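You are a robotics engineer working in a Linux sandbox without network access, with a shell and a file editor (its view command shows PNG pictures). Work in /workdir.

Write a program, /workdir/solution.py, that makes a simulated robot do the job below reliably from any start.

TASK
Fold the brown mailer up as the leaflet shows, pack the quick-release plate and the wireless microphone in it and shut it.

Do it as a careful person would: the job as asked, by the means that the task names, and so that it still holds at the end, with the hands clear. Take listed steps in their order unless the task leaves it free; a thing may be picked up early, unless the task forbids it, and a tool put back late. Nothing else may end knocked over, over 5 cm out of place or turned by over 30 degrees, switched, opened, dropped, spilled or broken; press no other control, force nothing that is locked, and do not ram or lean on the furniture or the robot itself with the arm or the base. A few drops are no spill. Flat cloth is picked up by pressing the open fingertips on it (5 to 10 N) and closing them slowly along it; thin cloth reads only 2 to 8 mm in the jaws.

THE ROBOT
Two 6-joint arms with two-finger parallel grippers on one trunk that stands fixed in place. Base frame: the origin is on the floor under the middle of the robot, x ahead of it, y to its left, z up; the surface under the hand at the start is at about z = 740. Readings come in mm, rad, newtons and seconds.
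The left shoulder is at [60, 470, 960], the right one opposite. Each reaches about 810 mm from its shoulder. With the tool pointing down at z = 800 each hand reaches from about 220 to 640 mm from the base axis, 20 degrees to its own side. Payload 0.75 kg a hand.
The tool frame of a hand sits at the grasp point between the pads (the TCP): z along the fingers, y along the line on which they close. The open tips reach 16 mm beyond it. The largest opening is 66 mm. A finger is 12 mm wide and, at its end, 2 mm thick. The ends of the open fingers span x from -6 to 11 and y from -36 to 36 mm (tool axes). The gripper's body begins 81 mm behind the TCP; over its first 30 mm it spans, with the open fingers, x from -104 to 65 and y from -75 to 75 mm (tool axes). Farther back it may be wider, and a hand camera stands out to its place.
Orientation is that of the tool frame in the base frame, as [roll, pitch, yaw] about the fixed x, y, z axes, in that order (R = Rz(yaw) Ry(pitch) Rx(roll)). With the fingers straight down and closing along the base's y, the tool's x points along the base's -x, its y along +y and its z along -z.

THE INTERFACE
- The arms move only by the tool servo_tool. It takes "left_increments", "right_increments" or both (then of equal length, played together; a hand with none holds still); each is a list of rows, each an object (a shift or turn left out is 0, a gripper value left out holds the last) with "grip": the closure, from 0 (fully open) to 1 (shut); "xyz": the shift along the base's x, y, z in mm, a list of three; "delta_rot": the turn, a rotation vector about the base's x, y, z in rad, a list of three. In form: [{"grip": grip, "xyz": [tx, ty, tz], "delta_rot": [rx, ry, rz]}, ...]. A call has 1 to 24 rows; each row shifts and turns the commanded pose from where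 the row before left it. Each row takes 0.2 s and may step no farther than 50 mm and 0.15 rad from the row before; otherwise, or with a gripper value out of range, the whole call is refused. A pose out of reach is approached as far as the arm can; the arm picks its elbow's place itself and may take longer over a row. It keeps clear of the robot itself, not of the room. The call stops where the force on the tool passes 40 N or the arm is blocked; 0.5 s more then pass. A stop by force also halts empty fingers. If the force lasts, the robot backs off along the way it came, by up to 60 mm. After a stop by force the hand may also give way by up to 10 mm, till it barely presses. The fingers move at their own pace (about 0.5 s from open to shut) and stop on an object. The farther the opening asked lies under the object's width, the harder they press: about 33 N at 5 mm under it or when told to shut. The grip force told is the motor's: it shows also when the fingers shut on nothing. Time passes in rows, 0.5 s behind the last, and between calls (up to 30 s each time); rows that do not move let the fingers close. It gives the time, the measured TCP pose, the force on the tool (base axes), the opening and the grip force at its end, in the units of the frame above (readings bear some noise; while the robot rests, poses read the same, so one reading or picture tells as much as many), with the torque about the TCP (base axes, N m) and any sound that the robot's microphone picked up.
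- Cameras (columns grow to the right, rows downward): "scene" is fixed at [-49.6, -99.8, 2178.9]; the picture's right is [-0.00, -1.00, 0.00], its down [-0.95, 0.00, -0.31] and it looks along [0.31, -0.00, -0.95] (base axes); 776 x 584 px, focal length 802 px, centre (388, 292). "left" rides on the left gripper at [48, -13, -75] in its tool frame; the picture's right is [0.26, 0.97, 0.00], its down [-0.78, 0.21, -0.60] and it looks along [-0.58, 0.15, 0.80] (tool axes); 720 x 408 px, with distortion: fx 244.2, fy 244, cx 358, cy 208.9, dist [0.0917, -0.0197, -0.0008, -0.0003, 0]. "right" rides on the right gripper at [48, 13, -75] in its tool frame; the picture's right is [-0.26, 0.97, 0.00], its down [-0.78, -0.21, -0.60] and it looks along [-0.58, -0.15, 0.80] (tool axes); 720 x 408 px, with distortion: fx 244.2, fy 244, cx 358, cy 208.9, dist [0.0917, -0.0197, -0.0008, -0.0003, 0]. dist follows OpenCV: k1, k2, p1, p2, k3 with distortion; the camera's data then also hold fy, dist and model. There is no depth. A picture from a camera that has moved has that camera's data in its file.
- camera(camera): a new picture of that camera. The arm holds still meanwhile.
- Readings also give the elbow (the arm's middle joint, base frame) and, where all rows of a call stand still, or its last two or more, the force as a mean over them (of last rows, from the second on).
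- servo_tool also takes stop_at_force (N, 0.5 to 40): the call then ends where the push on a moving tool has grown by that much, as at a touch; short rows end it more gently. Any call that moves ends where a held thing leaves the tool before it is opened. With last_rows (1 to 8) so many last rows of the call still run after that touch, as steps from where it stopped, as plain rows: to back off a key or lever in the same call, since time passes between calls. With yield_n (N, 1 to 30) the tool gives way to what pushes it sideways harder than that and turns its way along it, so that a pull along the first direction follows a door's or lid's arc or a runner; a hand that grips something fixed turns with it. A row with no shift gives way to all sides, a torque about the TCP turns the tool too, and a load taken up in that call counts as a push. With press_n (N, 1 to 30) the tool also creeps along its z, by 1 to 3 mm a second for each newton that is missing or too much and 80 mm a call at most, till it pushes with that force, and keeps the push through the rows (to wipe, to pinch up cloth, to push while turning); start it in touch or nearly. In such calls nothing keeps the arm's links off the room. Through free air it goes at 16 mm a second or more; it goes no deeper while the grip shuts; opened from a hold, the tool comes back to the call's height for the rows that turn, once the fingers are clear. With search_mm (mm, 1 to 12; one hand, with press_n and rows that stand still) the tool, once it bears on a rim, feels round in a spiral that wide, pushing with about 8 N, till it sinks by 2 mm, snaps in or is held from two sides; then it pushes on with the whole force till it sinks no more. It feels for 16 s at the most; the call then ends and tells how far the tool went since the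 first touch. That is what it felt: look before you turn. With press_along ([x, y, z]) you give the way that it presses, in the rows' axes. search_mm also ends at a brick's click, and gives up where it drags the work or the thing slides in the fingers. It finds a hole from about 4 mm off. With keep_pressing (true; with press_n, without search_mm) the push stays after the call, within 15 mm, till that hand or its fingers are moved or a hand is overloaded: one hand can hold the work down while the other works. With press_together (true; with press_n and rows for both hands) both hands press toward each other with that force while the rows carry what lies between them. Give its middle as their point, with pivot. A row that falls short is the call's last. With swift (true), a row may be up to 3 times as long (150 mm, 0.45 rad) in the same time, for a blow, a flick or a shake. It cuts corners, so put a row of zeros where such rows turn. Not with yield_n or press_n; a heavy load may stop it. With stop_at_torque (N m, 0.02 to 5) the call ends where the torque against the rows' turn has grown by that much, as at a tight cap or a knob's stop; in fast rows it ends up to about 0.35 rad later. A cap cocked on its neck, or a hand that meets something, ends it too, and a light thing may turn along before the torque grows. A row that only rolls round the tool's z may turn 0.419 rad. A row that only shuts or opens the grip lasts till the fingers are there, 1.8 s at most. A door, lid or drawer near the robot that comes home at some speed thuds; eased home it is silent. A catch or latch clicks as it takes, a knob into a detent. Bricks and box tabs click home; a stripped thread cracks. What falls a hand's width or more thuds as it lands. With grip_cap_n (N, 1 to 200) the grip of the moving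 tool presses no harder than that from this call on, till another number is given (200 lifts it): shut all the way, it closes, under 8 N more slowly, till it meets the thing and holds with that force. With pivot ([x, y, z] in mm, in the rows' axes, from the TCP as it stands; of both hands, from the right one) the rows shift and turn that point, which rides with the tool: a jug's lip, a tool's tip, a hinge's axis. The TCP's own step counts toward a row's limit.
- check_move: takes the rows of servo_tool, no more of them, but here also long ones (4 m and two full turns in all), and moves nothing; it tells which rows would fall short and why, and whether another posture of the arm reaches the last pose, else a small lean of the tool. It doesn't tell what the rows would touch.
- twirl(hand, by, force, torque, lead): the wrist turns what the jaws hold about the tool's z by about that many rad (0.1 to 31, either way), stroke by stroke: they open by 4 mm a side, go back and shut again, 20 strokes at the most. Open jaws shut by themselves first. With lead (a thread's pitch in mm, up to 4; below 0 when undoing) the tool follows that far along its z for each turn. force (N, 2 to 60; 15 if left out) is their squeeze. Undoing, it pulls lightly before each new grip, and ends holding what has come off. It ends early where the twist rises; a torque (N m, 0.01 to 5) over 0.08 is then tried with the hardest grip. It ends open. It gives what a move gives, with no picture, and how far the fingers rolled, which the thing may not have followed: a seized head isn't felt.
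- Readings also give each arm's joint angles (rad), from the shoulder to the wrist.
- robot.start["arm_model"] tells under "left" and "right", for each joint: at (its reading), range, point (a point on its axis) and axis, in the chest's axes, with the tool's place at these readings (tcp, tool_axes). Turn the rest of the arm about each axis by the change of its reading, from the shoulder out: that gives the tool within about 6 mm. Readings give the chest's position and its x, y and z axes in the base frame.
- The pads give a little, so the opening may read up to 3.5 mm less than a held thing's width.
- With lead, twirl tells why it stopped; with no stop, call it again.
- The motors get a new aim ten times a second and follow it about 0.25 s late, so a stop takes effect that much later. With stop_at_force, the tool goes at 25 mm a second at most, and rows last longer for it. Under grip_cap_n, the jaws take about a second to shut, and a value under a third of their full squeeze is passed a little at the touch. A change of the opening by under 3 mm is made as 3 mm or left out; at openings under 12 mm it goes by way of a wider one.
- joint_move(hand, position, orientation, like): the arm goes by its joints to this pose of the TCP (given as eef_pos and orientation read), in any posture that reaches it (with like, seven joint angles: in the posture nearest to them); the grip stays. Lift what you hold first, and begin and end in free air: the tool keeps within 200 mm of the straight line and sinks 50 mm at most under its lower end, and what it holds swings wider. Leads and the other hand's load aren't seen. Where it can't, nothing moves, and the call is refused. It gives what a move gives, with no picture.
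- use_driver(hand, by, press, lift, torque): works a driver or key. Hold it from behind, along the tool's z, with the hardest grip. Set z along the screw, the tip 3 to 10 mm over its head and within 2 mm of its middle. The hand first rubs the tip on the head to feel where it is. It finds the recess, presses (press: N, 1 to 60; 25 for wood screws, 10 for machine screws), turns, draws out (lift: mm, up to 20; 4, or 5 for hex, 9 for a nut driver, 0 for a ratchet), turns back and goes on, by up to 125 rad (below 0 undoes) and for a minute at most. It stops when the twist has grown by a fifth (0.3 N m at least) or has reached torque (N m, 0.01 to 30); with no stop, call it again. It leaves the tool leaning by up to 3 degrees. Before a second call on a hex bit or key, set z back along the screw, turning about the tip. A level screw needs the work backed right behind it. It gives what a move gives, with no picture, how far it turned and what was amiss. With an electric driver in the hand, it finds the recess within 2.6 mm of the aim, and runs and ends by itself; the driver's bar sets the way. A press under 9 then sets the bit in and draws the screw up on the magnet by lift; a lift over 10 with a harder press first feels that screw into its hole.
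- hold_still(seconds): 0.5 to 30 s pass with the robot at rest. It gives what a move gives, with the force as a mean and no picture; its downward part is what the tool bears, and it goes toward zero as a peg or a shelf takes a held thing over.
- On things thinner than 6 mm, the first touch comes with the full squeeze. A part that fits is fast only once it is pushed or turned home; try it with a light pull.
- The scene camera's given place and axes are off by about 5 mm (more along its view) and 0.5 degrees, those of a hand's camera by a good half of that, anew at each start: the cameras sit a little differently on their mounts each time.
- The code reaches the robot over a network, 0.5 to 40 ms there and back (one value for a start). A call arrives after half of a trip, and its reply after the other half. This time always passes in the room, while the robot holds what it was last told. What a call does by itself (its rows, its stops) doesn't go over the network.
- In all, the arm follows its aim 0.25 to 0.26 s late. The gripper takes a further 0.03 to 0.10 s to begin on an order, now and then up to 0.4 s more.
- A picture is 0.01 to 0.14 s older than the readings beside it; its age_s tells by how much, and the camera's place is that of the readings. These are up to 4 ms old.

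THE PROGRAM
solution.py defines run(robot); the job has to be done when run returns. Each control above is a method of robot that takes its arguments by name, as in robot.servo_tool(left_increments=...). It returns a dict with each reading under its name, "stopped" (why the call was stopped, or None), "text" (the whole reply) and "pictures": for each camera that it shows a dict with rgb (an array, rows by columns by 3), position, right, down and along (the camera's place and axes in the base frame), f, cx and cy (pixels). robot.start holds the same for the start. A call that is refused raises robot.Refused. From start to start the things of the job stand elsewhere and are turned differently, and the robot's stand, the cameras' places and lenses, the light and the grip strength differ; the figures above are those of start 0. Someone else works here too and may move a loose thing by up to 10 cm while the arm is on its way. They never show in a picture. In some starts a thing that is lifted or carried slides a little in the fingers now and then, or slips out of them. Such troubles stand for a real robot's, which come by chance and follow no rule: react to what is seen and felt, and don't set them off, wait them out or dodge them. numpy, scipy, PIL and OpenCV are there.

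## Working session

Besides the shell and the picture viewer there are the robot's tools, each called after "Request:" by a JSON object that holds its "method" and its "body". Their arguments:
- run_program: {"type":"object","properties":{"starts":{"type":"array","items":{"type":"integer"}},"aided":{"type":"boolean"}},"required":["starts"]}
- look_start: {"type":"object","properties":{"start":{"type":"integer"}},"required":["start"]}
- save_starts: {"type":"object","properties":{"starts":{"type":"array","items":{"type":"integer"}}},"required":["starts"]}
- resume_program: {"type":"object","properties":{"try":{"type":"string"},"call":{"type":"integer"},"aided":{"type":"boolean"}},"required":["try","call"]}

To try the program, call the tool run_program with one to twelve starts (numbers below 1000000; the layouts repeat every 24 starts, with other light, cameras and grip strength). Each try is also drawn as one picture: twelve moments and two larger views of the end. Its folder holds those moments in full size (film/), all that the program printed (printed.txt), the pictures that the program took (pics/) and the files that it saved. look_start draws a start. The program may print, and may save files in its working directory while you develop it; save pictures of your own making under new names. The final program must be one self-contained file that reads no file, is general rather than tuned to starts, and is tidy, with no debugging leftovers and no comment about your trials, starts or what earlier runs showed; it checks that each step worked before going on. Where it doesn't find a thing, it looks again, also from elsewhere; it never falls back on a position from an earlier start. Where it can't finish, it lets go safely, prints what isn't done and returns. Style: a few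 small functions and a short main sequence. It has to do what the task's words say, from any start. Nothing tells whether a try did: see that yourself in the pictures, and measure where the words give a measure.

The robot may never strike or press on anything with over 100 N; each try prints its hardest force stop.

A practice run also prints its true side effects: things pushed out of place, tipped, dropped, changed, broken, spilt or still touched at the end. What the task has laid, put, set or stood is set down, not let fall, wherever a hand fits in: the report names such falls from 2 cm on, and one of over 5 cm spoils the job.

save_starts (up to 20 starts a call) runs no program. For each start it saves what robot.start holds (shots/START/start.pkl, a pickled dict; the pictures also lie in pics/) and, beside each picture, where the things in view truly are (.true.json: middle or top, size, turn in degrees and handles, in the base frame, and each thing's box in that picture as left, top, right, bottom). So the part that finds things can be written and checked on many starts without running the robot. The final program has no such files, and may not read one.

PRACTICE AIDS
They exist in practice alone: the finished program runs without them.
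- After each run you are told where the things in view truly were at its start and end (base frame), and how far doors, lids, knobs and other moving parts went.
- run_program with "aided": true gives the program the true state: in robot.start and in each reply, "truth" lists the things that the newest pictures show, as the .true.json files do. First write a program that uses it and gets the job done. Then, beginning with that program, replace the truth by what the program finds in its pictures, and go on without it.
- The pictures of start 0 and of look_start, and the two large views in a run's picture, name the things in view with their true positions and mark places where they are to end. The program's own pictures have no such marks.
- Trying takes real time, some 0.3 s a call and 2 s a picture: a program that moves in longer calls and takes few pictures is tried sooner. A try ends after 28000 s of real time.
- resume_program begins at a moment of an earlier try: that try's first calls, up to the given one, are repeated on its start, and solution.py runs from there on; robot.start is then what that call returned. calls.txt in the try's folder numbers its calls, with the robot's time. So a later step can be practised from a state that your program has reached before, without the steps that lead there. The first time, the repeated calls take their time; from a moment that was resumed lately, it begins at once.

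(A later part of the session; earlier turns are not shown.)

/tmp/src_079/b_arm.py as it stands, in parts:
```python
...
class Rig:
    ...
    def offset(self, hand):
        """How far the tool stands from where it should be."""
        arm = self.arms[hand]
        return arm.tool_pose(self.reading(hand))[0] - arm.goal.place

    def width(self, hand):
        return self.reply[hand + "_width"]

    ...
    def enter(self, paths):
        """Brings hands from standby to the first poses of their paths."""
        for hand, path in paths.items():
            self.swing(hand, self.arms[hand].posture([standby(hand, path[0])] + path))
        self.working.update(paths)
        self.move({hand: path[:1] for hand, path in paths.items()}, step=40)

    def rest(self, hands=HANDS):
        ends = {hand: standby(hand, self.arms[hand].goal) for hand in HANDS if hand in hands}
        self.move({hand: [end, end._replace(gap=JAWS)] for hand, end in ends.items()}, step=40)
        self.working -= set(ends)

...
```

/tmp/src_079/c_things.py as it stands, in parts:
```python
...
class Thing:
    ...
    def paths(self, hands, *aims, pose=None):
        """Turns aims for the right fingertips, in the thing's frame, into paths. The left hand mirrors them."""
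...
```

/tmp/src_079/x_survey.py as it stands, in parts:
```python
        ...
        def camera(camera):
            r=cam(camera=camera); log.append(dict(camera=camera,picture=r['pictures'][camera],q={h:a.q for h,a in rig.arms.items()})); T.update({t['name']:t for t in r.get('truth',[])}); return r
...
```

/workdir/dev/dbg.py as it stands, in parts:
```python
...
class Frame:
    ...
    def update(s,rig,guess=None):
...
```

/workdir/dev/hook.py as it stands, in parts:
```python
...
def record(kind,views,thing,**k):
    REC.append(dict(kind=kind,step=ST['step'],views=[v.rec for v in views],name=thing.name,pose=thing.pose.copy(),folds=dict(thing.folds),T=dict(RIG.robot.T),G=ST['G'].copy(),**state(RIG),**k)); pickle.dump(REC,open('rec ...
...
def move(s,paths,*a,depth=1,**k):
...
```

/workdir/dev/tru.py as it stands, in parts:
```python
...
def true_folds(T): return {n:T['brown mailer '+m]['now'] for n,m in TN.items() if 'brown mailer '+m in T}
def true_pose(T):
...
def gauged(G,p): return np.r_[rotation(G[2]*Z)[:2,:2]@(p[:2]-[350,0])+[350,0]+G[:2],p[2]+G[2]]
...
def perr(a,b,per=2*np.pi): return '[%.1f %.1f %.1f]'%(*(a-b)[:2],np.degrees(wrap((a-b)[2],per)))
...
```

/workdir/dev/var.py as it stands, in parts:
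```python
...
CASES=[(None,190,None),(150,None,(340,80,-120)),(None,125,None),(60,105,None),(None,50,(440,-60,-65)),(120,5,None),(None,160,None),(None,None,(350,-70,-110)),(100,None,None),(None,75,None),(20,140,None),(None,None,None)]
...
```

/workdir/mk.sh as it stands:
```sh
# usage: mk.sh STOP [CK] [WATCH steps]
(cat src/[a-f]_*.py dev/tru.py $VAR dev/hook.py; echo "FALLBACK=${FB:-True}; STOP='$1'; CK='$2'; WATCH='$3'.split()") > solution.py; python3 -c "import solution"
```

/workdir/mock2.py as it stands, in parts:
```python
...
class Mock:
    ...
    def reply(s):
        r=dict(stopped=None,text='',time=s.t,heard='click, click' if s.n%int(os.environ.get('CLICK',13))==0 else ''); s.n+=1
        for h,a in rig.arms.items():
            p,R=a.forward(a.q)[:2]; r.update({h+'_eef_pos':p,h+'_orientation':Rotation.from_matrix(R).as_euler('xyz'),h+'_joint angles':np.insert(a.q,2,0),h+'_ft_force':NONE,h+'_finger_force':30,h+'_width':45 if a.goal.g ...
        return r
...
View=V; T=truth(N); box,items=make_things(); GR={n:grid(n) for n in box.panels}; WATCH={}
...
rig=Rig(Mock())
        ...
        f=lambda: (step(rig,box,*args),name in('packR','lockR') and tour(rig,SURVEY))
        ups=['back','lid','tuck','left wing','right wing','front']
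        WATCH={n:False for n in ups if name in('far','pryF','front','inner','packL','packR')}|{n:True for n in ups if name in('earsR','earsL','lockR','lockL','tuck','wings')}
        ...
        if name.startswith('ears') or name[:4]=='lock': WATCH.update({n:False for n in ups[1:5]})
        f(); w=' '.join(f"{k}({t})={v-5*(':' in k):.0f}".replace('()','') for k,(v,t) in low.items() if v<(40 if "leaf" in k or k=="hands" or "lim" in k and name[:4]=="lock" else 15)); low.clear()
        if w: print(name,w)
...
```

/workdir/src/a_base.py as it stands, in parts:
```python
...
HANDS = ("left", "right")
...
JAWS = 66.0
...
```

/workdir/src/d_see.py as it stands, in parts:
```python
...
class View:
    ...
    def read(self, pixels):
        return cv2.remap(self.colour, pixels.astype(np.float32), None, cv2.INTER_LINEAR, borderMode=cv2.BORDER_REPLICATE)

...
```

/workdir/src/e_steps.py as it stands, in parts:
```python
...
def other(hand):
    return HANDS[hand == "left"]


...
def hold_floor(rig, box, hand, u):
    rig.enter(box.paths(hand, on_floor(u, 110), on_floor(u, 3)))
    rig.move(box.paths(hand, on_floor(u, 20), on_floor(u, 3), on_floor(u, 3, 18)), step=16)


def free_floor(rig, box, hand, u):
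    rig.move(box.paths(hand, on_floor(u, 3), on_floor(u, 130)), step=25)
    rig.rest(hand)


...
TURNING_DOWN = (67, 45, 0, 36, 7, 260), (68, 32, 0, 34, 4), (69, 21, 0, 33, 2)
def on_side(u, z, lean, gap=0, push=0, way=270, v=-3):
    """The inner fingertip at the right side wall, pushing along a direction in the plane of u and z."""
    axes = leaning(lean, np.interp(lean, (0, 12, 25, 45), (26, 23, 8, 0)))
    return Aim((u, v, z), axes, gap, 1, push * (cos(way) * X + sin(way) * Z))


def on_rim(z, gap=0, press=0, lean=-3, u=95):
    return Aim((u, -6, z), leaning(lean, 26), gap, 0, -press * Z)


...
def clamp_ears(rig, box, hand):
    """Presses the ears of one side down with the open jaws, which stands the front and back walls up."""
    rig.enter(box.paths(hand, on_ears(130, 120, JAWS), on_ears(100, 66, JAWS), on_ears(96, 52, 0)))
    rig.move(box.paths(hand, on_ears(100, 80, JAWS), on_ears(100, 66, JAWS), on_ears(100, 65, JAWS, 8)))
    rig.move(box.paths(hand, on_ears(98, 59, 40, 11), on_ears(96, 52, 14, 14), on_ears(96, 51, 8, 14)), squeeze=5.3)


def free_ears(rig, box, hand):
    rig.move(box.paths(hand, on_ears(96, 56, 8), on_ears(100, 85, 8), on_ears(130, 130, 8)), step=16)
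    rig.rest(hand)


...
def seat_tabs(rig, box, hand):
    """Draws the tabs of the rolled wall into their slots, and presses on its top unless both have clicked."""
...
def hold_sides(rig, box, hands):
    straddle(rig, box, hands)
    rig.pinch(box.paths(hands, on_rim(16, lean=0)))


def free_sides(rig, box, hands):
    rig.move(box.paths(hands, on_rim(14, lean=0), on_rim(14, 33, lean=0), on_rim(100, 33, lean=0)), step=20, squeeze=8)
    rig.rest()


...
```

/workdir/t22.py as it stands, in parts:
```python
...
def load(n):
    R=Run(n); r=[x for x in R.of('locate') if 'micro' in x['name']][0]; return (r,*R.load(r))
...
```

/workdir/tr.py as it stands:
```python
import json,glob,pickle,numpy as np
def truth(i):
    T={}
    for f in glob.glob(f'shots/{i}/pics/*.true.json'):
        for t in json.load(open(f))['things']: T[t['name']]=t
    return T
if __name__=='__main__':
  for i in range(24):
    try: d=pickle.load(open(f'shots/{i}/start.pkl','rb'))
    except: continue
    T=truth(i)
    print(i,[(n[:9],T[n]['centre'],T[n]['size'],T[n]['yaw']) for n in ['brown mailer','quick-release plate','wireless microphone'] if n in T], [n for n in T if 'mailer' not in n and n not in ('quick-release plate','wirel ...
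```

```bash
cd /workdir; cp dev/var.py dev/var_drop.py; cp -r src /tmp/src_081; cat > mkcases.py <<'E'
import pickle,sys
def cases(C): return 'CASES='+repr({tuple(pickle.load(open(f'/workdir/shots/{s}/start.pkl','rb'))['left_eef_pos']):c for s,c in C.items()})+'''
def case(rig):
    p=np.array(rig.robot.start['left_eef_pos']); return CASES[min(CASES,key=lambda k:np.linalg.norm(p-k))]
'''
E
cat > dev/var_body.py <<'E'
TRIED=set()
def shot(rig,box,hand,tag,keep=False):
    if keep: record('roll',[View(rig,hand)],box,hand=hand,tag=tag,gap=rig.width(hand))
    else: rig.robot.camera(camera=hand)
    rig.robot.camera(camera='scene'); T=rig.robot.T; F=true_folds(T); g=lambda n:'%.0f'%F[n] if n in F else '?'; p=true_pose(T) if T else None
    log('   @',tag,hand[0],'/'.join(g(hand+' '+n) for n in('outer','top','inner')),'F',g('front'),g('back'),'e',g(hand+' front ear'),g(hand+' back ear'),'off',rig.offset(hand).round(1).tolist(),'slid',perr(gauged(ST['G'],p),box.pose) if p is not None else '',rig.reply.get(hand+'_ft_force'))
def roll_over(rig, box, hand):
    DV=0 if hand in TRIED else case(rig)[hand=='left']; TRIED.add(hand); log('  variant',hand,DV); arm=rig.arms[hand]; orig=DV=='orig'; DV=0 if orig else DV
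    def go(*stages, aim=on_side, **pace):
        rig.move(box.paths(hand, *starmap(aim, stages)), **pace)
    arm.rise+=DV
    go((75, 40, 33), (55, 30, 33), (35, 24, 33), (35, 24, 9), aim=under)
    go((47, 24, 9), (60, 26, 9, 2), (75, 29, 9, 3), (90, 33, 9, 4), aim=under, step=6)
    shot(rig,box,hand,'up',True)
    if orig: go((94, 79, 15, 0, 4, 205), (94, 79, 15, 44, 4, 205), step=6, squeeze=4)
    else:
        go((95, 78, 15, 0, 4, 205), (97, 78, 15, 44, 4, 205), step=6, squeeze=4)
        shot(rig,box,hand,'open')
        z=78
        for _ in range(2):
            miss=z+rig.offset(hand)[2]-79.5
            if abs(miss)>1: z-=1.3*miss; go((97,z,15,44,4,205)); log('   z',round(z,1),round(z+rig.offset(hand)[2],1))
    shot(rig,box,hand,'set',True)
    go((90, 77, 15, 44, 15, 215), (85, 73, 12, 44, 22, 226), step=2.5)
    shot(rig,box,hand,'push',True)
    go((80, 68, 8, 44, 18, 232), (72, 58, 4, 40, 11, 245), *TURNING_DOWN, step=5)
    shot(rig,box,hand,'down')
    arm.rise-=DV
_close_side=close_side
def close_side(rig,box,hand):
    try: _close_side(rig,box,hand)
    finally: shot(rig,box,hand,'shut')
def unroll(rig, box, hand):
    way = [on_side(u, z, 0, JAWS) for u, z in ((60, 130), (60, 71), (112, 67), (150, 48), (185, 41), (203, 25), (210, 5), (215, 90))]
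    rig.enter(box.paths(hand, *way))
    for k in ((1,3),(3,5),(5,7),(7,8)):
        rig.move(box.paths(hand, *way[k[0]:k[1]])); shot(rig,box,hand,'unroll')
    rig.rest(hand)
_raise_side=raise_side
def raise_side(rig,box,hand):
    if box.folds[hand+' top']: unroll(rig,box,hand)
    _raise_side(rig,box,hand); shot(rig,box,hand,'raised')
def roll_first_side(rig, box, hand):
    helper = other(hand)
    hold_floor(rig, box, helper, 15)
    raise_side(rig, box, hand)
    free_floor(rig, box, helper, 15)
    clamp_ears(rig, box, helper)
    roll_over(rig, box, hand)
    seat_tabs(rig, box, hand)
    free_ears(rig, box, helper)
    rig.rest(hand)
def roll_second_side(rig, box, hand):
    helper = other(hand)
    hold_sides(rig, box, helper)
    rig.move(box.paths(helper, on_rim(14, 0, 10, 0)))
    raise_side(rig, box, hand)
    box.pose[1] += rig.offset(helper)[1]
    roll_over(rig, box, hand)
    seat_tabs(rig, box, hand)
    free_sides(rig, box, helper)
E
python3 - <<'E'
from mkcases import *
C={184:('orig',0),186:('orig','orig'),91:(-3,9),135:(0,9),154:(9,-3),194:(9,3),195:(9,0),196:(3,9),197:(-5,5),198:(5,-5),199:(0,3),200:(3,0)}
open('dev/var.py','w').write(cases(C)+open('dev/var_body.py').read())
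E
cat > /tmp/m6.py <<'E'
import sys; sys.argv=['x','13']; __name__='m'
exec(open('/workdir/mock2.py').read())
def unroll(rig, box, hand):
    way = [on_side(u, z, 0, JAWS) for u, z in ((60, 130), (60, 71), (112, 67), (150, 48), (185, 41), (203, 25), (210, 5), (215, 90))]
    rig.enter(box.paths(hand, *way)); rig.move(box.paths(hand, *way[1:])); rig.rest(hand)
rig.rest()
for pose in ((395,0,-90),(383,26,-97),(407,39,-85),(385,-25,-83)):
  for hand in HANDS:
    box.pose[:]=(*pose[:2],np.radians(pose[2])); box.folds.update(front=66 if hand=='right' else 89,back=62 if hand=='right' else 89); WATCH={n:False for n in ['lid','tuck','left wing','right wing']}|{'back':True,'front':True}
    h=other(hand)
    if hand=='right': hold_floor(rig,box,h,15)
    else: hold_sides(rig,box,h)
    low.clear(); unroll(rig,box,hand)
    print(pose,hand,' '.join(f"{k}({t})={v-5*(':' in k):.0f}".replace('()','') for k,(v,t) in low.items() if v<40)); rig.rest()
E
export OMP_NUM_THREADS=1 OPENBLAS_NUM_THREADS=1; python3 /tmp/m6.py
```

```text
(395, 0, -90) left J5l=21 l:tuck(dummy)=15
(395, 0, -90) right J5r=21 hands(r.b3/cam)=21
(383, 26, -97) left J5l=14 l:tuck(dummy)=15
(383, 26, -97) right limr(J4)=32 J5r=28 hands(r.b3/cam)=21
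(407, 39, -85) left J5l=20 l:tuck(dummy)=15
(407, 39, -85) right J5r=22 hands(r.b3/cam)=21
(385, -25, -83) left J5l=28 l:left wing(a1)=29 l:tuck(dummy)=15
(385, -25, -83) right J5r=14 hands(r.b3/cam)=21
```

```bash
cd /workdir; export OMP_NUM_THREADS=1 OPENBLAS_NUM_THREADS=1; VAR=dev/var.py FB=False sh mk.sh "lockL" "" ""; python3 smoke.py 0 1 2>&1 | tail -8
```

```text
   @ set l ?/?/? F ? ? e ? ? off [-0.9, -3.3, 7.6] slid  None
   @ push l ?/?/? F ? ? e ? ? off [-15.9, -14.9, -13.4] slid  None
   @ down l ?/?/? F ? ? e ? ? off [-0.1, 2.1, -10.5] slid  None
   ! 416  click, click
   @ shut l ?/?/? F ? ? e ? ? off [-2.5, 0.9, -8.7] slid  None
   ! 426  click, click
END call 434 t 305
calls 305
```

Request:
{"method": "run_program", "body": {"starts": [184,186,91,135,154,194,195,196,197,198,199,200], "aided": true}}

```text
start 184: the program ran to its end; ended at 695 s after 454 calls; force stops 0; side effects: none; picture: runs/083_start184/film.png
truly, at the start (base frame, mm): brown mailer middle [349.0, 15.0, 741.0], turned -63.0 degrees; quick-release plate middle [568.0, 308.0, 748.0], turned -68.0 degrees; brown mailer inside top [353.0, 17.0, 743.0], turned -63.0 degrees; wireless microphone middle [546.0, -235.0, 749.0], turned -74.0 degrees; brown mailer left back ear middle [376.0, 166.0, 741.0], turned to 0.0 degrees (shut 90.0, open 0.0); brown mailer left lid wing middle [465.0, 197.0, 741.0], turned to 0.0 degrees (shut 90.0, open 0.0); brown mailer left wall top middle [275.0, 163.0, 741.0], turned to 0.0 degrees (shut 90.0, open 0.0); brown mailer left outer wall middle [291.0, 132.0, 741.0], turned to 0.0 degrees (shut 90.0, open 0.0); brown mailer left inner wall middle [260.0, 193.0, 741.0], turned to 0.0 degrees (shut 90.0, open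 0.0); brown mailer lid middle [514.0, 98.0, 741.0], turned to -0.0 degrees (shut 90.0, open 0.0); brown mailer back wall middle [432.0, 57.0, 741.0], turned to -0.0 degrees (shut 90.0, open 0.0); brown mailer right front ear middle [322.0, -135.0, 741.0], turned to -0.0 degrees (shut 90.0, open 0.0); brown mailer front wall middle [266.0, -26.0, 741.0], turned to 0.0 degrees (shut 90.0, open 0.0); brown mailer tuck flap middle [592.0, 138.0, 741.0], turned to -0.0 degrees (shut 90.0, open 0.0); brown mailer right outer wall middle [407.0, -101.0, 741.0], turned to 0.0 degrees (shut 90.0, open 0.0); brown mailer right wall top middle [423.0, -132.0, 741.0], turned to 0.0 degrees (shut 90.0, open 0.0)
truly, at the end (base frame, mm): brown mailer middle [398.0, 1.0, 741.0], turned -89.0 degrees; quick-release plate middle [392.0, 430.0, 748.0], turned -32.0 degrees; brown mailer inside top [402.0, 1.0, 743.0], turned -89.0 degrees; wireless microphone middle [392.0, -427.0, 749.0], turned 32.0 degrees; brown mailer left wall top middle [397.0, 97.0, 805.0], turned to 81.3 degrees (shut 90.0, open 0.0); brown mailer left lid wing middle [460.0, 112.0, 865.0], turned to 0.2 degrees (shut 90.0, open 0.0); brown mailer right wall top middle [399.0, -94.0, 805.0], turned to 80.8 degrees (shut 90.0, open 0.0); brown mailer left outer wall middle [397.0, 100.0, 773.0], turned to 89.6 degrees (shut 90.0, open 0.0); brown mailer right lid wing middle [462.0, -108.0, 865.0], turned to 0.5 degrees (shut 90.0, open 0.0); brown mailer right front ear middle [365.0, -94.0, 772.0], turned to 89.5 degrees (shut 90.0, open 0.0); brown mailer left inner wall middle [397.0, 93.0, 775.0], turned to 98.0 degrees (shut 90.0, open 0.0); brown mailer right outer wall middle [399.0, -97.0, 773.0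], turned to 89.6 degrees (shut 90.0, open 0.0); brown mailer right inner wall middle [399.0, -90.0, 775.0], turned to 98.4 degrees (shut 90.0, open 0.0); brown mailer left back ear middle [431.0, 97.0, 772.0], turned to 89.5 degrees (shut 90.0, open 0.0); brown mailer front wall middle [336.0, 1.0, 773.0], turned to 89.0 degrees (shut 90.0, open 0.0); brown mailer lid middle [461.0, 2.0, 864.0], turned to -0.6 degrees (shut 90.0, open 0.0)
truly, parts that move: brown mailer left back ear turns from 90 (shut) to 0 (open) degrees: 0 at the start, -16.6 to 165.1 on the way, 89.5 at the end; brown mailer left lid wing turns from 90 (shut) to 0 (open) degrees: 0 at the start, 0 to 0.2 on the way, 0.2 at the end; brown mailer left wall top turns from 90 (shut) to 0 (open) degrees: 0 at the start, 0 to 98.7 on the way, 81.3 at the end; brown mailer left outer wall turns from 90 (shut) to 0 (open) degrees: 0 at the start, -0.2 to 90.4 on the way, 89.6 at the end; brown mailer left inner wall turns from 90 (shut) to 0 (open) degrees: 0 at the start, 0 to 109.6 on the way, 98 at the end; brown mailer lid turns from 90 (shut) to 0 (open) degrees: -0 at the start, -0.9 to 0.8 on the way, -0.6 at the end; brown mailer back wall turns from 90 (shut) to 0 (open) degrees: -0 at the start, -0.3 to 138.2 on the way, 89.6 at the end; brown mailer right front ear turns from 90 (shut) to 0 (open) degrees: -0 at the start, -16.1 to 172 on the way, 89.5 at the end

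start 186: the program ran to its end; ended at 1165 s after 726 calls; force stops 0; side effects: none; picture: runs/083_start186/film.png
truly, at the start (base frame, mm): brown mailer middle [362.0, -87.0, 741.0], turned -71.0 degrees; quick-release plate middle [555.0, 177.0, 748.0], turned -87.0 degrees; brown mailer inside top [366.0, -86.0, 743.0], turned -71.0 degrees; wireless microphone middle [568.0, -228.0, 749.0], turned 86.0 degrees; brown mailer left back ear middle [410.0, 58.0, 741.0], turned to 0.0 degrees (shut 90.0, open 0.0); brown mailer left inner wall middle [299.0, 102.0, 741.0], turned to 0.0 degrees (shut 90.0, open 0.0); brown mailer left wall top middle [309.0, 69.0, 741.0], turned to 0.0 degrees (shut 90.0, open 0.0); brown mailer left outer wall middle [321.0, 36.0, 741.0], turned to 0.0 degrees (shut 90.0, open 0.0); brown mailer left lid wing middle [503.0, 77.0, 741.0], turned to 0.0 degrees (shut 90.0, open 0.0); brown mailer left front ear middle [236.0, 0.0, 741.0], turned to -0.0 degrees (shut 90.0, open 0.0); brown mailer back wall middle [450.0, -57.0, 741.0], turned to -0.0 degrees (shut 90.0, open 0.0); brown mailer right outer wall middle [403.0, -210.0, 741.0], turned to 0.0 degrees (shut 90.0, open 0.0); brown mailer right front ear middle [314.0, -232.0, 741.0], turned to -0.0 degrees (shut 90.0, open 0.0); brown mailer right wall top middle [415.0, -243.0, 741.0], turned to 0.0 degrees (shut 90.0, open 0.0); brown mailer lid middle [537.0, -28.0, 741.0], turned to -0.0 degrees (shut 90.0, open 0.0); brown mailer right inner wall middle [426.0, -276.0, 741.0], turned to 0.0 degrees (shut 90.0, open 0.0)
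truly, at the end (base frame, mm): brown mailer middle [393.0, 14.0, 741.0], turned -93.0 degrees; quick-release plate middle [393.0, 428.0, 748.0], turned 145.0 degrees; brown mailer inside top [397.0, 14.0, 743.0], turned -93.0 degrees; wireless microphone middle [394.0, -427.0, 749.0], turned -148.0 degrees; brown mailer left inner wall middle [403.0, 193.0, 789.0], turned to 23.8 degrees (shut 90.0, open 0.0); brown mailer left wall top middle [402.0, 176.0, 759.0], turned to 25.0 degrees (shut 90.0, open 0.0); brown mailer left outer wall middle [401.0, 143.0, 749.0], turned to 14.4 degrees (shut 90.0, open 0.0); brown mailer left front ear middle [364.0, 113.0, 772.0], turned to 86.5 degrees (shut 90.0, open 0.0); brown mailer left lid wing middle [463.0, 121.0, 865.0], turned to 0.2 degrees (shut 90.0, open 0.0); brown mailer right lid wing middle [451.0, -99.0, 865.0], turned to 0.8 degrees (shut 90.0, open 0.0); brown mailer left back ear middle [433.0, 110.0, 772.0], turned to 84.8 degrees (shut 90.0, open 0.0); brown mailer right wall top middle [388.0, -81.0, 805.0], turned to 78.2 degrees (shut 90.0, open 0.0); brown mailer right front ear middle [353.0, -79.0, 772.0], turned to 89.5 degrees (shut 90.0, open 0.0); brown mailer right outer wall middle [388.0, -84.0, 773.0], turned to 89.7 degrees (shut 90.0, open 0.0); brown mailer right inner wall middle [388.0, -77.0, 775.0], turned to 101.0 degrees (shut 90.0, open 0.0); brown mailer right back ear middle [422.0, -82.0, 772.0], turned to 89.6 degrees (shut 90.0, open 0.0)
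truly, parts that move: brown mailer left back ear turns from 90 (shut) to 0 (open) degrees: 0 at the start, -17.1 to 167.3 on the way, 84.8 at the end; brown mailer left inner wall turns from 90 (shut) to 0 (open) degrees: 0 at the start, -9.3 to 134.4 on the way, 23.8 at the end; brown mailer left wall top turns from 90 (shut) to 0 (open) degrees: 0 at the start, 0 to 60.3 on the way, 25 at the end; brown mailer left outer wall turns from 90 (shut) to 0 (open) degrees: 0 at the start, -0.4 to 90.4 on the way, 14.4 at the end; brown mailer left lid wing turns from 90 (shut) to 0 (open) degrees: 0 at the start, 0 to 0.3 on the way, 0.2 at the end; brown mailer left front ear turns from 90 (shut) to 0 (open) degrees: -0 at the start, -16.8 to 170 on the way, 86.5 at the end; brown mailer back wall turns from 90 (shut) to 0 (open) degrees: -0 at the start, -0.3 to 139.2 on the way, 89.2 at the end; brown mailer right outer wall turns from 90 (shut) to 0 (open) degrees: 0 at the start, 0 to 92.8 on the way, 89.7 at the end
Backing off: the side has not rolled over
Backing off: the side has not rolled over
Backing off: the side has not rolled over
Backing off: the side has not rolled over
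Backing off: the side has not rolled over
FAIL lockL the side does not lock

start 91: the program ran to its end; ended at 1248 s after 803 calls; force stops 0; side effects: none; picture: runs/083_start91/film.png
truly, at the start (base frame, mm): brown mailer middle [411.0, -49.0, 741.0], turned 138.0 degrees; quick-release plate middle [476.0, 329.0, 748.0], turned 112.0 degrees; brown mailer inside top [409.0, -52.0, 743.0], turned 138.0 degrees; wireless microphone middle [406.0, -409.0, 749.0], turned 137.0 degrees; brown mailer right front ear middle [383.0, 101.0, 741.0], turned to -0.0 degrees (shut 90.0, open 0.0); brown mailer right wall top middle [290.0, 62.0, 741.0], turned to 0.0 degrees (shut 90.0, open 0.0); brown mailer right inner wall middle [264.0, 85.0, 741.0], turned to 0.0 degrees (shut 90.0, open 0.0); brown mailer left lid wing middle [368.0, -261.0, 741.0], turned to 0.0 degrees (shut 90.0, open 0.0); brown mailer right outer wall middle [315.0, 38.0, 741.0], turned to 0.0 degrees (shut 90.0, open 0.0); brown mailer left back ear middle [440.0, -199.0, 741.0], turned to 0.0 degrees (shut 90.0, open 0.0); brown mailer lid middle [287.0, -186.0, 741.0], turned to -0.0 degrees (shut 90.0, open 0.0); brown mailer back wall middle [349.0, -118.0, 741.0], turned to -0.0 degrees (shut 90.0, open 0.0); brown mailer right back ear middle [259.0, -34.0, 741.0], turned to 0.0 degrees (shut 90.0, open 0.0); brown mailer front wall middle [474.0, 19.0, 741.0], turned to 0.0 degrees (shut 90.0, open 0.0); brown mailer tuck flap middle [228.0, -250.0, 741.0], turned to -0.0 degrees (shut 90.0, open 0.0); brown mailer left outer wall middle [507.0, -137.0, 741.0], turned to 0.0 degrees (shut 90.0, open 0.0)
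truly, at the end (base frame, mm): brown mailer middle [400.0, 7.0, 741.0], turned -85.0 degrees; quick-release plate middle [400.0, 431.0, 748.0], turned 148.0 degrees; brown mailer inside top [404.0, 7.0, 743.0], turned -85.0 degrees; wireless microphone middle [409.0, -429.0, 749.0], turned -147.0 degrees; brown mailer left inner wall middle [386.0, 186.0, 788.0], turned to 24.6 degrees (shut 90.0, open 0.0); brown mailer left wall top middle [387.0, 169.0, 759.0], turned to 23.0 degrees (shut 90.0, open 0.0); brown mailer left outer wall middle [390.0, 136.0, 749.0], turned to 13.9 degrees (shut 90.0, open 0.0); brown mailer left lid wing middle [457.0, 122.0, 865.0], turned to 0.4 degrees (shut 90.0, open 0.0); brown mailer left front ear middle [358.0, 101.0, 772.0], turned to 86.0 degrees (shut 90.0, open 0.0); brown mailer left back ear middle [427.0, 107.0, 773.0], turned to 83.4 degrees (shut 90.0, open 0.0); brown mailer right front ear middle [373.0, -91.0, 772.0], turned to 89.5 degrees (shut 90.0, open 0.0); brown mailer right wall top middle [407.0, -88.0, 805.0], turned to 81.5 degrees (shut 90.0, open 0.0); brown mailer right outer wall middle [408.0, -91.0, 773.0], turned to 89.6 degrees (shut 90.0, open 0.0); brown mailer right lid wing middle [474.0, -98.0, 865.0], turned to 0.2 degrees (shut 90.0, open 0.0); brown mailer right inner wall middle [407.0, -84.0, 774.0], turned to 97.7 degrees (shut 90.0, open 0.0); brown mailer front wall middle [338.0, 2.0, 773.0], turned to 89.6 degrees (shut 90.0, open 0.0)
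truly, parts that move: brown mailer right front ear turns from 90 (shut) to 0 (open) degrees: -0 at the start, -16.3 to 172 on the way, 89.5 at the end; brown mailer right wall top turns from 90 (shut) to 0 (open) degrees: 0 at the start, 0 to 97.8 on the way, 81.5 at the end; brown mailer right inner wall turns from 90 (shut) to 0 (open) degrees: 0 at the start, 0 to 110.2 on the way, 97.7 at the end; brown mailer left lid wing turns from 90 (shut) to 0 (open) degrees: 0 at the start, 0 to 0.7 on the way, 0.4 at the end; brown mailer right outer wall turns from 90 (shut) to 0 (open) degrees: 0 at the start, -0.1 to 93.7 on the way, 89.6 at the end; brown mailer left back ear turns from 90 (shut) to 0 (open) degrees: 0 at the start, -17.1 to 164.9 on the way, 83.4 at the end; brown mailer lid turns from 90 (shut) to 0 (open) degrees: -0 at the start, -0.8 to 0.3 on the way, -0.6 at the end; brown mailer back wall turns from 90 (shut) to 0 (open) degrees: -0 at the start, -0.5 to 138.9 on the way, 88.3 at the end
Backing off: the side has not rolled over
Backing off: the side has not rolled over
Backing off: the side has not rolled over
Backing off: the side has not rolled over
Backing off: the side has not rolled over
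FAIL lockL the side does not lock

start 135: the program ran to its end; ended at 1212 s after 772 calls; force stops 0; side effects: none; picture: runs/083_start135/film.png
truly, at the start (base frame, mm): brown mailer middle [337.0, 22.0, 741.0], turned 162.0 degrees; quick-release plate middle [407.0, 220.0, 748.0], turned -65.0 degrees; brown mailer inside top [335.0, 18.0, 743.0], turned 162.0 degrees; wireless microphone middle [481.0, -379.0, 749.0], turned -29.0 degrees; brown mailer left lid wing middle [384.0, -189.0, 741.0], turned to 0.0 degrees (shut 90.0, open 0.0); brown mailer left back ear middle [425.0, -103.0, 741.0], turned to 0.0 degrees (shut 90.0, open 0.0); brown mailer lid middle [279.0, -154.0, 741.0], turned to -0.0 degrees (shut 90.0, open 0.0); brown mailer tuck flap middle [252.0, -237.0, 741.0], turned to -0.0 degrees (shut 90.0, open 0.0); brown mailer back wall middle [308.0, -67.0, 741.0], turned to -0.0 degrees (shut 90.0, open 0.0); brown mailer left outer wall middle [460.0, -19.0, 741.0], turned to 0.0 degrees (shut 90.0, open 0.0); brown mailer left wall top middle [493.0, -29.0, 741.0], turned to 0.0 degrees (shut 90.0, open 0.0); brown mailer left inner wall middle [526.0, -40.0, 741.0], turned to 0.0 degrees (shut 90.0, open 0.0); brown mailer right outer wall middle [213.0, 62.0, 741.0], turned to 0.0 degrees (shut 90.0, open 0.0); brown mailer right front ear middle [249.0, 147.0, 741.0], turned to -0.0 degrees (shut 90.0, open 0.0); brown mailer front wall middle [366.0, 110.0, 741.0], turned to 0.0 degrees (shut 90.0, open 0.0); brown mailer right wall top middle [180.0, 73.0, 741.0], turned to 0.0 degrees (shut 90.0, open 0.0)
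truly, at the end (base frame, mm): brown mailer middle [403.0, 2.0, 741.0], turned -93.0 degrees; quick-release plate middle [396.0, 428.0, 748.0], turned -32.0 degrees; brown mailer inside top [407.0, 2.0, 743.0], turned -93.0 degrees; wireless microphone middle [404.0, -433.0, 749.0], turned 34.0 degrees; brown mailer left inner wall middle [413.0, 181.0, 789.0], turned to 22.9 degrees (shut 90.0, open 0.0); brown mailer left wall top middle [412.0, 164.0, 759.0], turned to 25.9 degrees (shut 90.0, open 0.0); brown mailer left outer wall middle [410.0, 131.0, 749.0], turned to 14.1 degrees (shut 90.0, open 0.0); brown mailer left front ear middle [374.0, 100.0, 772.0], turned to 87.3 degrees (shut 90.0, open 0.0); brown mailer right lid wing middle [462.0, -112.0, 865.0], turned to 0.8 degrees (shut 90.0, open 0.0); brown mailer right wall top middle [398.0, -93.0, 805.0], turned to 79.4 degrees (shut 90.0, open 0.0); brown mailer right front ear middle [363.0, -91.0, 772.0], turned to 89.5 degrees (shut 90.0, open 0.0); brown mailer left lid wing middle [474.0, 109.0, 865.0], turned to 0.2 degrees (shut 90.0, open 0.0); brown mailer right outer wall middle [397.0, -96.0, 773.0], turned to 89.6 degrees (shut 90.0, open 0.0); brown mailer right inner wall middle [398.0, -89.0, 775.0], turned to 99.8 degrees (shut 90.0, open 0.0); brown mailer left back ear middle [443.0, 99.0, 772.0], turned to 81.8 degrees (shut 90.0, open 0.0); brown mailer front wall middle [341.0, 6.0, 773.0], turned to 89.0 degrees (shut 90.0, open 0.0)
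truly, parts that move: brown mailer left lid wing turns from 90 (shut) to 0 (open) degrees: 0 at the start, 0 to 0.4 on the way, 0.2 at the end; brown mailer left back ear turns from 90 (shut) to 0 (open) degrees: 0 at the start, -16.6 to 163.5 on the way, 81.8 at the end; brown mailer lid turns from 90 (shut) to 0 (open) degrees: -0 at the start, -0.7 to 0.2 on the way, -0.3 at the end; brown mailer tuck flap turns from 90 (shut) to 0 (open) degrees: -0 at the start, -0 to 0.5 on the way, 0.3 at the end; brown mailer back wall turns from 90 (shut) to 0 (open) degrees: -0 at the start, -0.3 to 138.3 on the way, 88.4 at the end; brown mailer left outer wall turns from 90 (shut) to 0 (open) degrees: 0 at the start, -0.3 to 90.5 on the way, 14.1 at the end; brown mailer left wall top turns from 90 (shut) to 0 (open) degrees: 0 at the start, 0 to 60 on the way, 25.9 at the end; brown mailer left inner wall turns from 90 (shut) to 0 (open) degrees: 0 at the start, -11.4 to 140 on the way, 22.9 at the end
Backing off: the side has not rolled over
Backing off: the side has not rolled over
Backing off: the side has not rolled over
Backing off: the side has not rolled over
Backing off: the side has not rolled over
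FAIL lockL the side does not lock

start 154: the program ran to its end; ended at 1228 s after 768 calls; force stops 0; side effects: none; picture: runs/083_start154/film.png
truly, at the start (base frame, mm): brown mailer middle [388.0, 63.0, 741.0], turned 155.0 degrees; quick-release plate middle [549.0, 282.0, 748.0], turned -150.0 degrees; brown mailer inside top [386.0, 59.0, 743.0], turned 155.0 degrees; wireless microphone middle [430.0, -253.0, 749.0], turned -131.0 degrees; brown mailer left lid wing middle [409.0, -152.0, 741.0], turned to 0.0 degrees (shut 90.0, open 0.0); brown mailer lid middle [310.0, -104.0, 741.0], turned to -0.0 degrees (shut 90.0, open 0.0); brown mailer left back ear middle [460.0, -72.0, 741.0], turned to 0.0 degrees (shut 90.0, open 0.0); brown mailer tuck flap middle [272.0, -183.0, 741.0], turned to -0.0 degrees (shut 90.0, open 0.0); brown mailer front wall middle [427.0, 147.0, 741.0], turned to 0.0 degrees (shut 90.0, open 0.0); brown mailer right front ear middle [316.0, 198.0, 741.0], turned to -0.0 degrees (shut 90.0, open 0.0); brown mailer back wall middle [348.0, -21.0, 741.0], turned to -0.0 degrees (shut 90.0, open 0.0); brown mailer left outer wall middle [506.0, 8.0, 741.0], turned to 0.0 degrees (shut 90.0, open 0.0); brown mailer right lid wing middle [209.0, -58.0, 741.0], turned to 0.0 degrees (shut 90.0, open 0.0); brown mailer left wall top middle [537.0, -7.0, 741.0], turned to 0.0 degrees (shut 90.0, open 0.0); brown mailer left front ear middle [538.0, 94.0, 741.0], turned to -0.0 degrees (shut 90.0, open 0.0); brown mailer left inner wall middle [568.0, -21.0, 741.0], turned to 0.0 degrees (shut 90.0, open 0.0)
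truly, at the end (base frame, mm): brown mailer middle [397.0, -1.0, 741.0], turned -91.0 degrees; quick-release plate middle [395.0, 428.0, 748.0], turned 148.0 degrees; brown mailer inside top [401.0, -1.0, 743.0], turned -91.0 degrees; wireless microphone middle [395.0, -433.0, 749.0], turned -148.0 degrees; brown mailer left inner wall middle [400.0, 179.0, 788.0], turned to 22.1 degrees (shut 90.0, open 0.0); brown mailer left wall top middle [400.0, 161.0, 759.0], turned to 24.8 degrees (shut 90.0, open 0.0); brown mailer left outer wall middle [399.0, 128.0, 749.0], turned to 13.9 degrees (shut 90.0, open 0.0); brown mailer right lid wing middle [459.0, -113.0, 865.0], turned to 0.2 degrees (shut 90.0, open 0.0); brown mailer right wall top middle [396.0, -97.0, 805.0], turned to 79.6 degrees (shut 90.0, open 0.0); brown mailer left front ear middle [365.0, 96.0, 772.0], turned to 86.8 degrees (shut 90.0, open 0.0); brown mailer left lid wing middle [462.0, 108.0, 865.0], turned to 0.2 degrees (shut 90.0, open 0.0); brown mailer right front ear middle [361.0, -96.0, 772.0], turned to 89.5 degrees (shut 90.0, open 0.0); brown mailer right outer wall middle [396.0, -100.0, 773.0], turned to 89.6 degrees (shut 90.0, open 0.0); brown mailer right inner wall middle [396.0, -93.0, 775.0], turned to 99.7 degrees (shut 90.0, open 0.0); brown mailer left back ear middle [434.0, 97.0, 772.0], turned to 81.6 degrees (shut 90.0, open 0.0); leaflet middle [695.0, -419.0, 873.0], turned -89.0 degrees
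truly, parts that move: brown mailer left lid wing turns from 90 (shut) to 0 (open) degrees: 0 at the start, 0 to 0.3 on the way, 0.2 at the end; brown mailer lid turns from 90 (shut) to 0 (open) degrees: -0 at the start, -0.5 to 0.2 on the way, -0.2 at the end; brown mailer left back ear turns from 90 (shut) to 0 (open) degrees: 0 at the start, -16.9 to 166.4 on the way, 81.6 at the end; brown mailer tuck flap turns from 90 (shut) to 0 (open) degrees: -0 at the start, -0 to 0.2 on the way, 0.1 at the end; brown mailer front wall turns from 90 (shut) to 0 (open) degrees: 0 at the start, -0.3 to 139.1 on the way, 89.5 at the end; brown mailer right front ear turns from 90 (shut) to 0 (open) degrees: -0 at the start, -16.7 to 172 on the way, 89.5 at the end; brown mailer back wall turns from 90 (shut) to 0 (open) degrees: -0 at the start, -0.3 to 138.9 on the way, 89.3 at the end; brown mailer left outer wall turns from 90 (shut) to 0 (open) degrees: 0 at the start, -0.3 to 90.5 on the way, 13.9 at the end
Backing off: the side has not rolled over
Backing off: the side has not rolled over
Backing off: the side has not rolled over
Backing off: the side has not rolled over
Backing off: the side has not rolled over
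FAIL lockL the side does not lock

start 194: the program ran to its end; ended at 728 s after 461 calls; force stops 0; side effects: none; picture: runs/083_start194/film.png
truly, at the start (base frame, mm): brown mailer middle [321.0, -17.0, 741.0], turned -107.0 degrees; quick-release plate middle [441.0, 317.0, 748.0], turned -82.0 degrees; brown mailer inside top [325.0, -18.0, 743.0], turned -107.0 degrees; wireless microphone middle [457.0, -281.0, 749.0], turned 89.0 degrees; brown mailer right back ear middle [372.0, -161.0, 741.0], turned to 0.0 degrees (shut 90.0, open 0.0); brown mailer left outer wall middle [360.0, 107.0, 741.0], turned to 0.0 degrees (shut 90.0, open 0.0); brown mailer left wall top middle [371.0, 141.0, 741.0], turned to 0.0 degrees (shut 90.0, open 0.0); brown mailer left front ear middle [271.0, 128.0, 741.0], turned to -0.0 degrees (shut 90.0, open 0.0); brown mailer left inner wall middle [381.0, 173.0, 741.0], turned to 0.0 degrees (shut 90.0, open 0.0); brown mailer right wall top middle [272.0, -174.0, 741.0], turned to 0.0 degrees (shut 90.0, open 0.0); brown mailer right outer wall middle [282.0, -141.0, 741.0], turned to 0.0 degrees (shut 90.0, open 0.0); brown mailer right lid wing middle [465.0, -178.0, 741.0], turned to 0.0 degrees (shut 90.0, open 0.0); brown mailer right inner wall middle [261.0, -207.0, 741.0], turned to 0.0 degrees (shut 90.0, open 0.0); brown mailer left back ear middle [445.0, 73.0, 741.0], turned to 0.0 degrees (shut 90.0, open 0.0); brown mailer front wall middle [233.0, 11.0, 741.0], turned to 0.0 degrees (shut 90.0, open 0.0); brown mailer back wall middle [410.0, -45.0, 741.0], turned to -0.0 degrees (shut 90.0, open 0.0)
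truly, at the end (base frame, mm): brown mailer middle [387.0, -2.0, 741.0], turned -89.0 degrees; quick-release plate middle [393.0, 432.0, 748.0], turned 147.0 degrees; brown mailer inside top [391.0, -2.0, 743.0], turned -89.0 degrees; wireless microphone middle [401.0, -436.0, 749.0], turned -148.0 degrees; brown mailer right lid wing middle [451.0, -112.0, 865.0], turned to 0.2 degrees (shut 90.0, open 0.0); brown mailer right wall top middle [388.0, -97.0, 805.0], turned to 79.7 degrees (shut 90.0, open 0.0); brown mailer left lid wing middle [449.0, 109.0, 865.0], turned to 0.1 degrees (shut 90.0, open 0.0); brown mailer left wall top middle [387.0, 93.0, 805.0], turned to 80.1 degrees (shut 90.0, open 0.0); brown mailer right front ear middle [354.0, -97.0, 772.0], turned to 89.6 degrees (shut 90.0, open 0.0); brown mailer right outer wall middle [388.0, -100.0, 773.0], turned to 89.6 degrees (shut 90.0, open 0.0); brown mailer left outer wall middle [386.0, 97.0, 773.0], turned to 89.6 degrees (shut 90.0, open 0.0); brown mailer right inner wall middle [388.0, -93.0, 775.0], turned to 99.5 degrees (shut 90.0, open 0.0); brown mailer left inner wall middle [387.0, 90.0, 775.0], turned to 99.2 degrees (shut 90.0, open 0.0); brown mailer right back ear middle [422.0, -97.0, 772.0], turned to 89.6 degrees (shut 90.0, open 0.0); brown mailer front wall middle [326.0, -2.0, 773.0], turned to 90.3 degrees (shut 90.0, open 0.0); brown mailer lid middle [450.0, -1.0, 864.0], turned to -0.6 degrees (shut 90.0, open 0.0)
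truly, parts that move: brown mailer right back ear turns from 90 (shut) to 0 (open) degrees: 0 at the start, -16.7 to 165.1 on the way, 89.6 at the end; brown mailer left outer wall turns from 90 (shut) to 0 (open) degrees: 0 at the start, -0.1 to 90.4 on the way, 89.6 at the end; brown mailer left wall top turns from 90 (shut) to 0 (open) degrees: 0 at the start, 0 to 98 on the way, 80.1 at the end; brown mailer left front ear turns from 90 (shut) to 0 (open) degrees: -0 at the start, -16.4 to 170.3 on the way, 89.6 at the end; brown mailer left inner wall turns from 90 (shut) to 0 (open) degrees: 0 at the start, 0 to 110.3 on the way, 99.2 at the end; brown mailer right wall top turns from 90 (shut) to 0 (open) degrees: 0 at the start, 0 to 97.5 on the way, 79.7 at the end; brown mailer right outer wall turns from 90 (shut) to 0 (open) degrees: 0 at the start, -0.3 to 93.3 on the way, 89.6 at the end; brown mailer right lid wing turns from 90 (shut) to 0 (open) degrees: 0 at the start, 0 to 0.3 on the way, 0.2 at the end

start 195: the program ran to its end; ended at 702 s after 455 calls; force stops 0; side effects: none; picture: runs/083_start195/film.png
truly, at the start (base frame, mm): brown mailer middle [323.0, -104.0, 741.0], turned -87.0 degrees; quick-release plate middle [510.0, 250.0, 748.0], turned -156.0 degrees; brown mailer inside top [327.0, -104.0, 743.0], turned -87.0 degrees; wireless microphone middle [474.0, -288.0, 749.0], turned -92.0 degrees; brown mailer right back ear middle [421.0, -221.0, 741.0], turned to 0.0 degrees (shut 90.0, open 0.0); brown mailer right inner wall middle [333.0, -303.0, 741.0], turned to 0.0 degrees (shut 90.0, open 0.0); brown mailer right wall top middle [331.0, -268.0, 741.0], turned to 0.0 degrees (shut 90.0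, open 0.0); brown mailer right outer wall middle [330.0, -234.0, 741.0], turned to 0.0 degrees (shut 90.0, open 0.0); brown mailer right lid wing middle [514.0, -204.0, 741.0], turned to 0.0 degrees (shut 90.0, open 0.0); brown mailer left inner wall middle [312.0, 95.0, 741.0], turned to 0.0 degrees (shut 90.0, open 0.0); brown mailer left wall top middle [314.0, 61.0, 741.0], turned to 0.0 degrees (shut 90.0, open 0.0); brown mailer left outer wall middle [316.0, 26.0, 741.0], turned to 0.0 degrees (shut 90.0, open 0.0); brown mailer left back ear middle [408.0, 23.0, 741.0], turned to 0.0 degrees (shut 90.0, open 0.0); leaflet middle [701.0, -414.0, 873.0], turned -96.0 degrees; brown mailer left front ear middle [224.0, 14.0, 741.0], turned to -0.0 degrees (shut 90.0, open 0.0); brown mailer left lid wing middle [502.0, 17.0, 741.0], turned to 0.0 degrees (shut 90.0, open 0.0)
truly, at the end (base frame, mm): brown mailer middle [406.0, -10.0, 741.0], turned -90.0 degrees; quick-release plate middle [409.0, 425.0, 748.0], turned 147.0 degrees; brown mailer inside top [410.0, -10.0, 743.0], turned -90.0 degrees; wireless microphone middle [400.0, -432.0, 749.0], turned 33.0 degrees; brown mailer right wall top middle [405.0, -105.0, 805.0], turned to 80.7 degrees (shut 90.0, open 0.0); brown mailer right lid wing middle [469.0, -121.0, 865.0], turned to 0.0 degrees (shut 90.0, open 0.0); brown mailer right front ear middle [371.0, -105.0, 772.0], turned to 89.5 degrees (shut 90.0, open 0.0); brown mailer right outer wall middle [405.0, -108.0, 773.0], turned to 89.6 degrees (shut 90.0, open 0.0); brown mailer right inner wall middle [405.0, -101.0, 775.0], turned to 98.6 degrees (shut 90.0, open 0.0); brown mailer left wall top middle [407.0, 85.0, 805.0], turned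 to 80.2 degrees (shut 90.0, open 0.0); brown mailer left lid wing middle [471.0, 100.0, 865.0], turned to 0.4 degrees (shut 90.0, open 0.0); brown mailer left outer wall middle [407.0, 89.0, 773.0], turned to 89.6 degrees (shut 90.0, open 0.0); brown mailer left inner wall middle [407.0, 82.0, 775.0], turned to 99.0 degrees (shut 90.0, open 0.0); brown mailer front wall middle [344.0, -9.0, 773.0], turned to 88.9 degrees (shut 90.0, open 0.0); brown mailer lid middle [470.0, -10.0, 864.0], turned to -0.7 degrees (shut 90.0, open 0.0); leaflet middle [701.0, -414.0, 873.0], turned -96.0 degrees
truly, parts that move: brown mailer right back ear turns from 90 (shut) to 0 (open) degrees: 0 at the start, -17.5 to 163.6 on the way, 89.5 at the end; brown mailer right inner wall turns from 90 (shut) to 0 (open) degrees: 0 at the start, 0 to 110.3 on the way, 98.6 at the end; brown mailer right wall top turns from 90 (shut) to 0 (open) degrees: 0 at the start, 0 to 93 on the way, 80.7 at the end; brown mailer right outer wall turns from 90 (shut) to 0 (open) degrees: 0 at the start, -0.3 to 92.2 on the way, 89.6 at the end; brown mailer right lid wing turns from 90 (shut) to 0 (open) degrees: 0 at the start, 0 to 0.1 on the way, 0 at the end; brown mailer left inner wall turns from 90 (shut) to 0 (open) degrees: 0 at the start, -0.1 to 109.2 on the way, 99 at the end; brown mailer left wall top turns from 90 (shut) to 0 (open) degrees: 0 at the start, 0 to 98.2 on the way, 80.2 at the end; brown mailer left outer wall turns from 90 (shut) to 0 (open) degrees: 0 at the start, 0 to 90.4 on the way, 89.6 at the end

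start 196: the program ran to its end; ended at 672 s after 437 calls; force stops 0; side effects: none; picture: runs/083_start196/film.png
truly, at the start (base frame, mm): brown mailer middle [281.0, -4.0, 741.0], turned -73.0 degrees; quick-release plate middle [632.0, 256.0, 748.0], turned 3.0 degrees; brown mailer inside top [285.0, -3.0, 743.0], turned -73.0 degrees; wireless microphone middle [381.0, -326.0, 749.0], turned -113.0 degrees; brown mailer left lid wing middle [428.0, 155.0, 741.0], turned to 0.0 degrees (shut 90.0, open 0.0); brown mailer left back ear middle [334.0, 139.0, 741.0], turned to 0.0 degrees (shut 90.0, open 0.0); brown mailer right inner wall middle [338.0, -195.0, 741.0], turned to 0.0 degrees (shut 90.0, open 0.0); brown mailer right wall top middle [329.0, -162.0, 741.0], turned to 0.0 degrees (shut 90.0, open 0.0); brown mailer right outer wall middle [319.0, -129.0, 741.0], turned to 0.0 degrees (shut 90.0, open 0.0); brown mailer lid middle [458.0, 49.0, 741.0], turned to -0.0 degrees (shut 90.0, open 0.0); brown mailer right back ear middle [404.0, -95.0, 741.0], turned to 0.0 degrees (shut 90.0, open 0.0); brown mailer left wall top middle [234.0, 154.0, 741.0], turned to 0.0 degrees (shut 90.0, open 0.0); brown mailer left outer wall middle [244.0, 120.0, 741.0], turned to 0.0 degrees (shut 90.0, open 0.0); brown mailer back wall middle [371.0, 23.0, 741.0], turned to -0.0 degrees (shut 90.0, open 0.0); brown mailer left inner wall middle [224.0, 187.0, 741.0], turned to 0.0 degrees (shut 90.0, open 0.0); brown mailer tuck flap middle [542.0, 74.0, 741.0], turned to -0.0 degrees (shut 90.0, open 0.0)
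truly, at the end (base frame, mm): brown mailer middle [398.0, 0.0, 741.0], turned -90.0 degrees; quick-release plate middle [398.0, 430.0, 748.0], turned -33.0 degrees; brown mailer inside top [402.0, 0.0, 743.0], turned -90.0 degrees; wireless microphone middle [397.0, -430.0, 749.0], turned -147.0 degrees; brown mailer right wall top middle [398.0, -95.0, 805.0], turned to 80.5 degrees (shut 90.0, open 0.0); brown mailer left wall top middle [398.0, 95.0, 805.0], turned to 80.7 degrees (shut 90.0, open 0.0); brown mailer left lid wing middle [462.0, 111.0, 865.0], turned to 0.2 degrees (shut 90.0, open 0.0); brown mailer right lid wing middle [462.0, -110.0, 865.0], turned to 0.3 degrees (shut 90.0, open 0.0); brown mailer right front ear middle [364.0, -95.0, 772.0], turned to 89.5 degrees (shut 90.0, open 0.0); brown mailer right outer wall middle [398.0, -98.0, 773.0], turned to 89.6 degrees (shut 90.0, open 0.0); brown mailer left outer wall middle [398.0, 99.0, 773.0], turned to 89.6 degrees (shut 90.0, open 0.0); brown mailer right inner wall middle [398.0, -91.0, 775.0], turned to 98.7 degrees (shut 90.0, open 0.0); brown mailer left inner wall middle [398.0, 91.0, 775.0], turned to 98.6 degrees (shut 90.0, open 0.0); brown mailer front wall middle [336.0, 0.0, 773.0], turned to 89.2 degrees (shut 90.0, open 0.0); brown mailer lid middle [462.0, 0.0, 864.0], turned to -0.3 degrees (shut 90.0, open 0.0); brown mailer tuck flap middle [465.0, 0.0, 952.0], turned to -0.0 degrees (shut 90.0, open 0.0)
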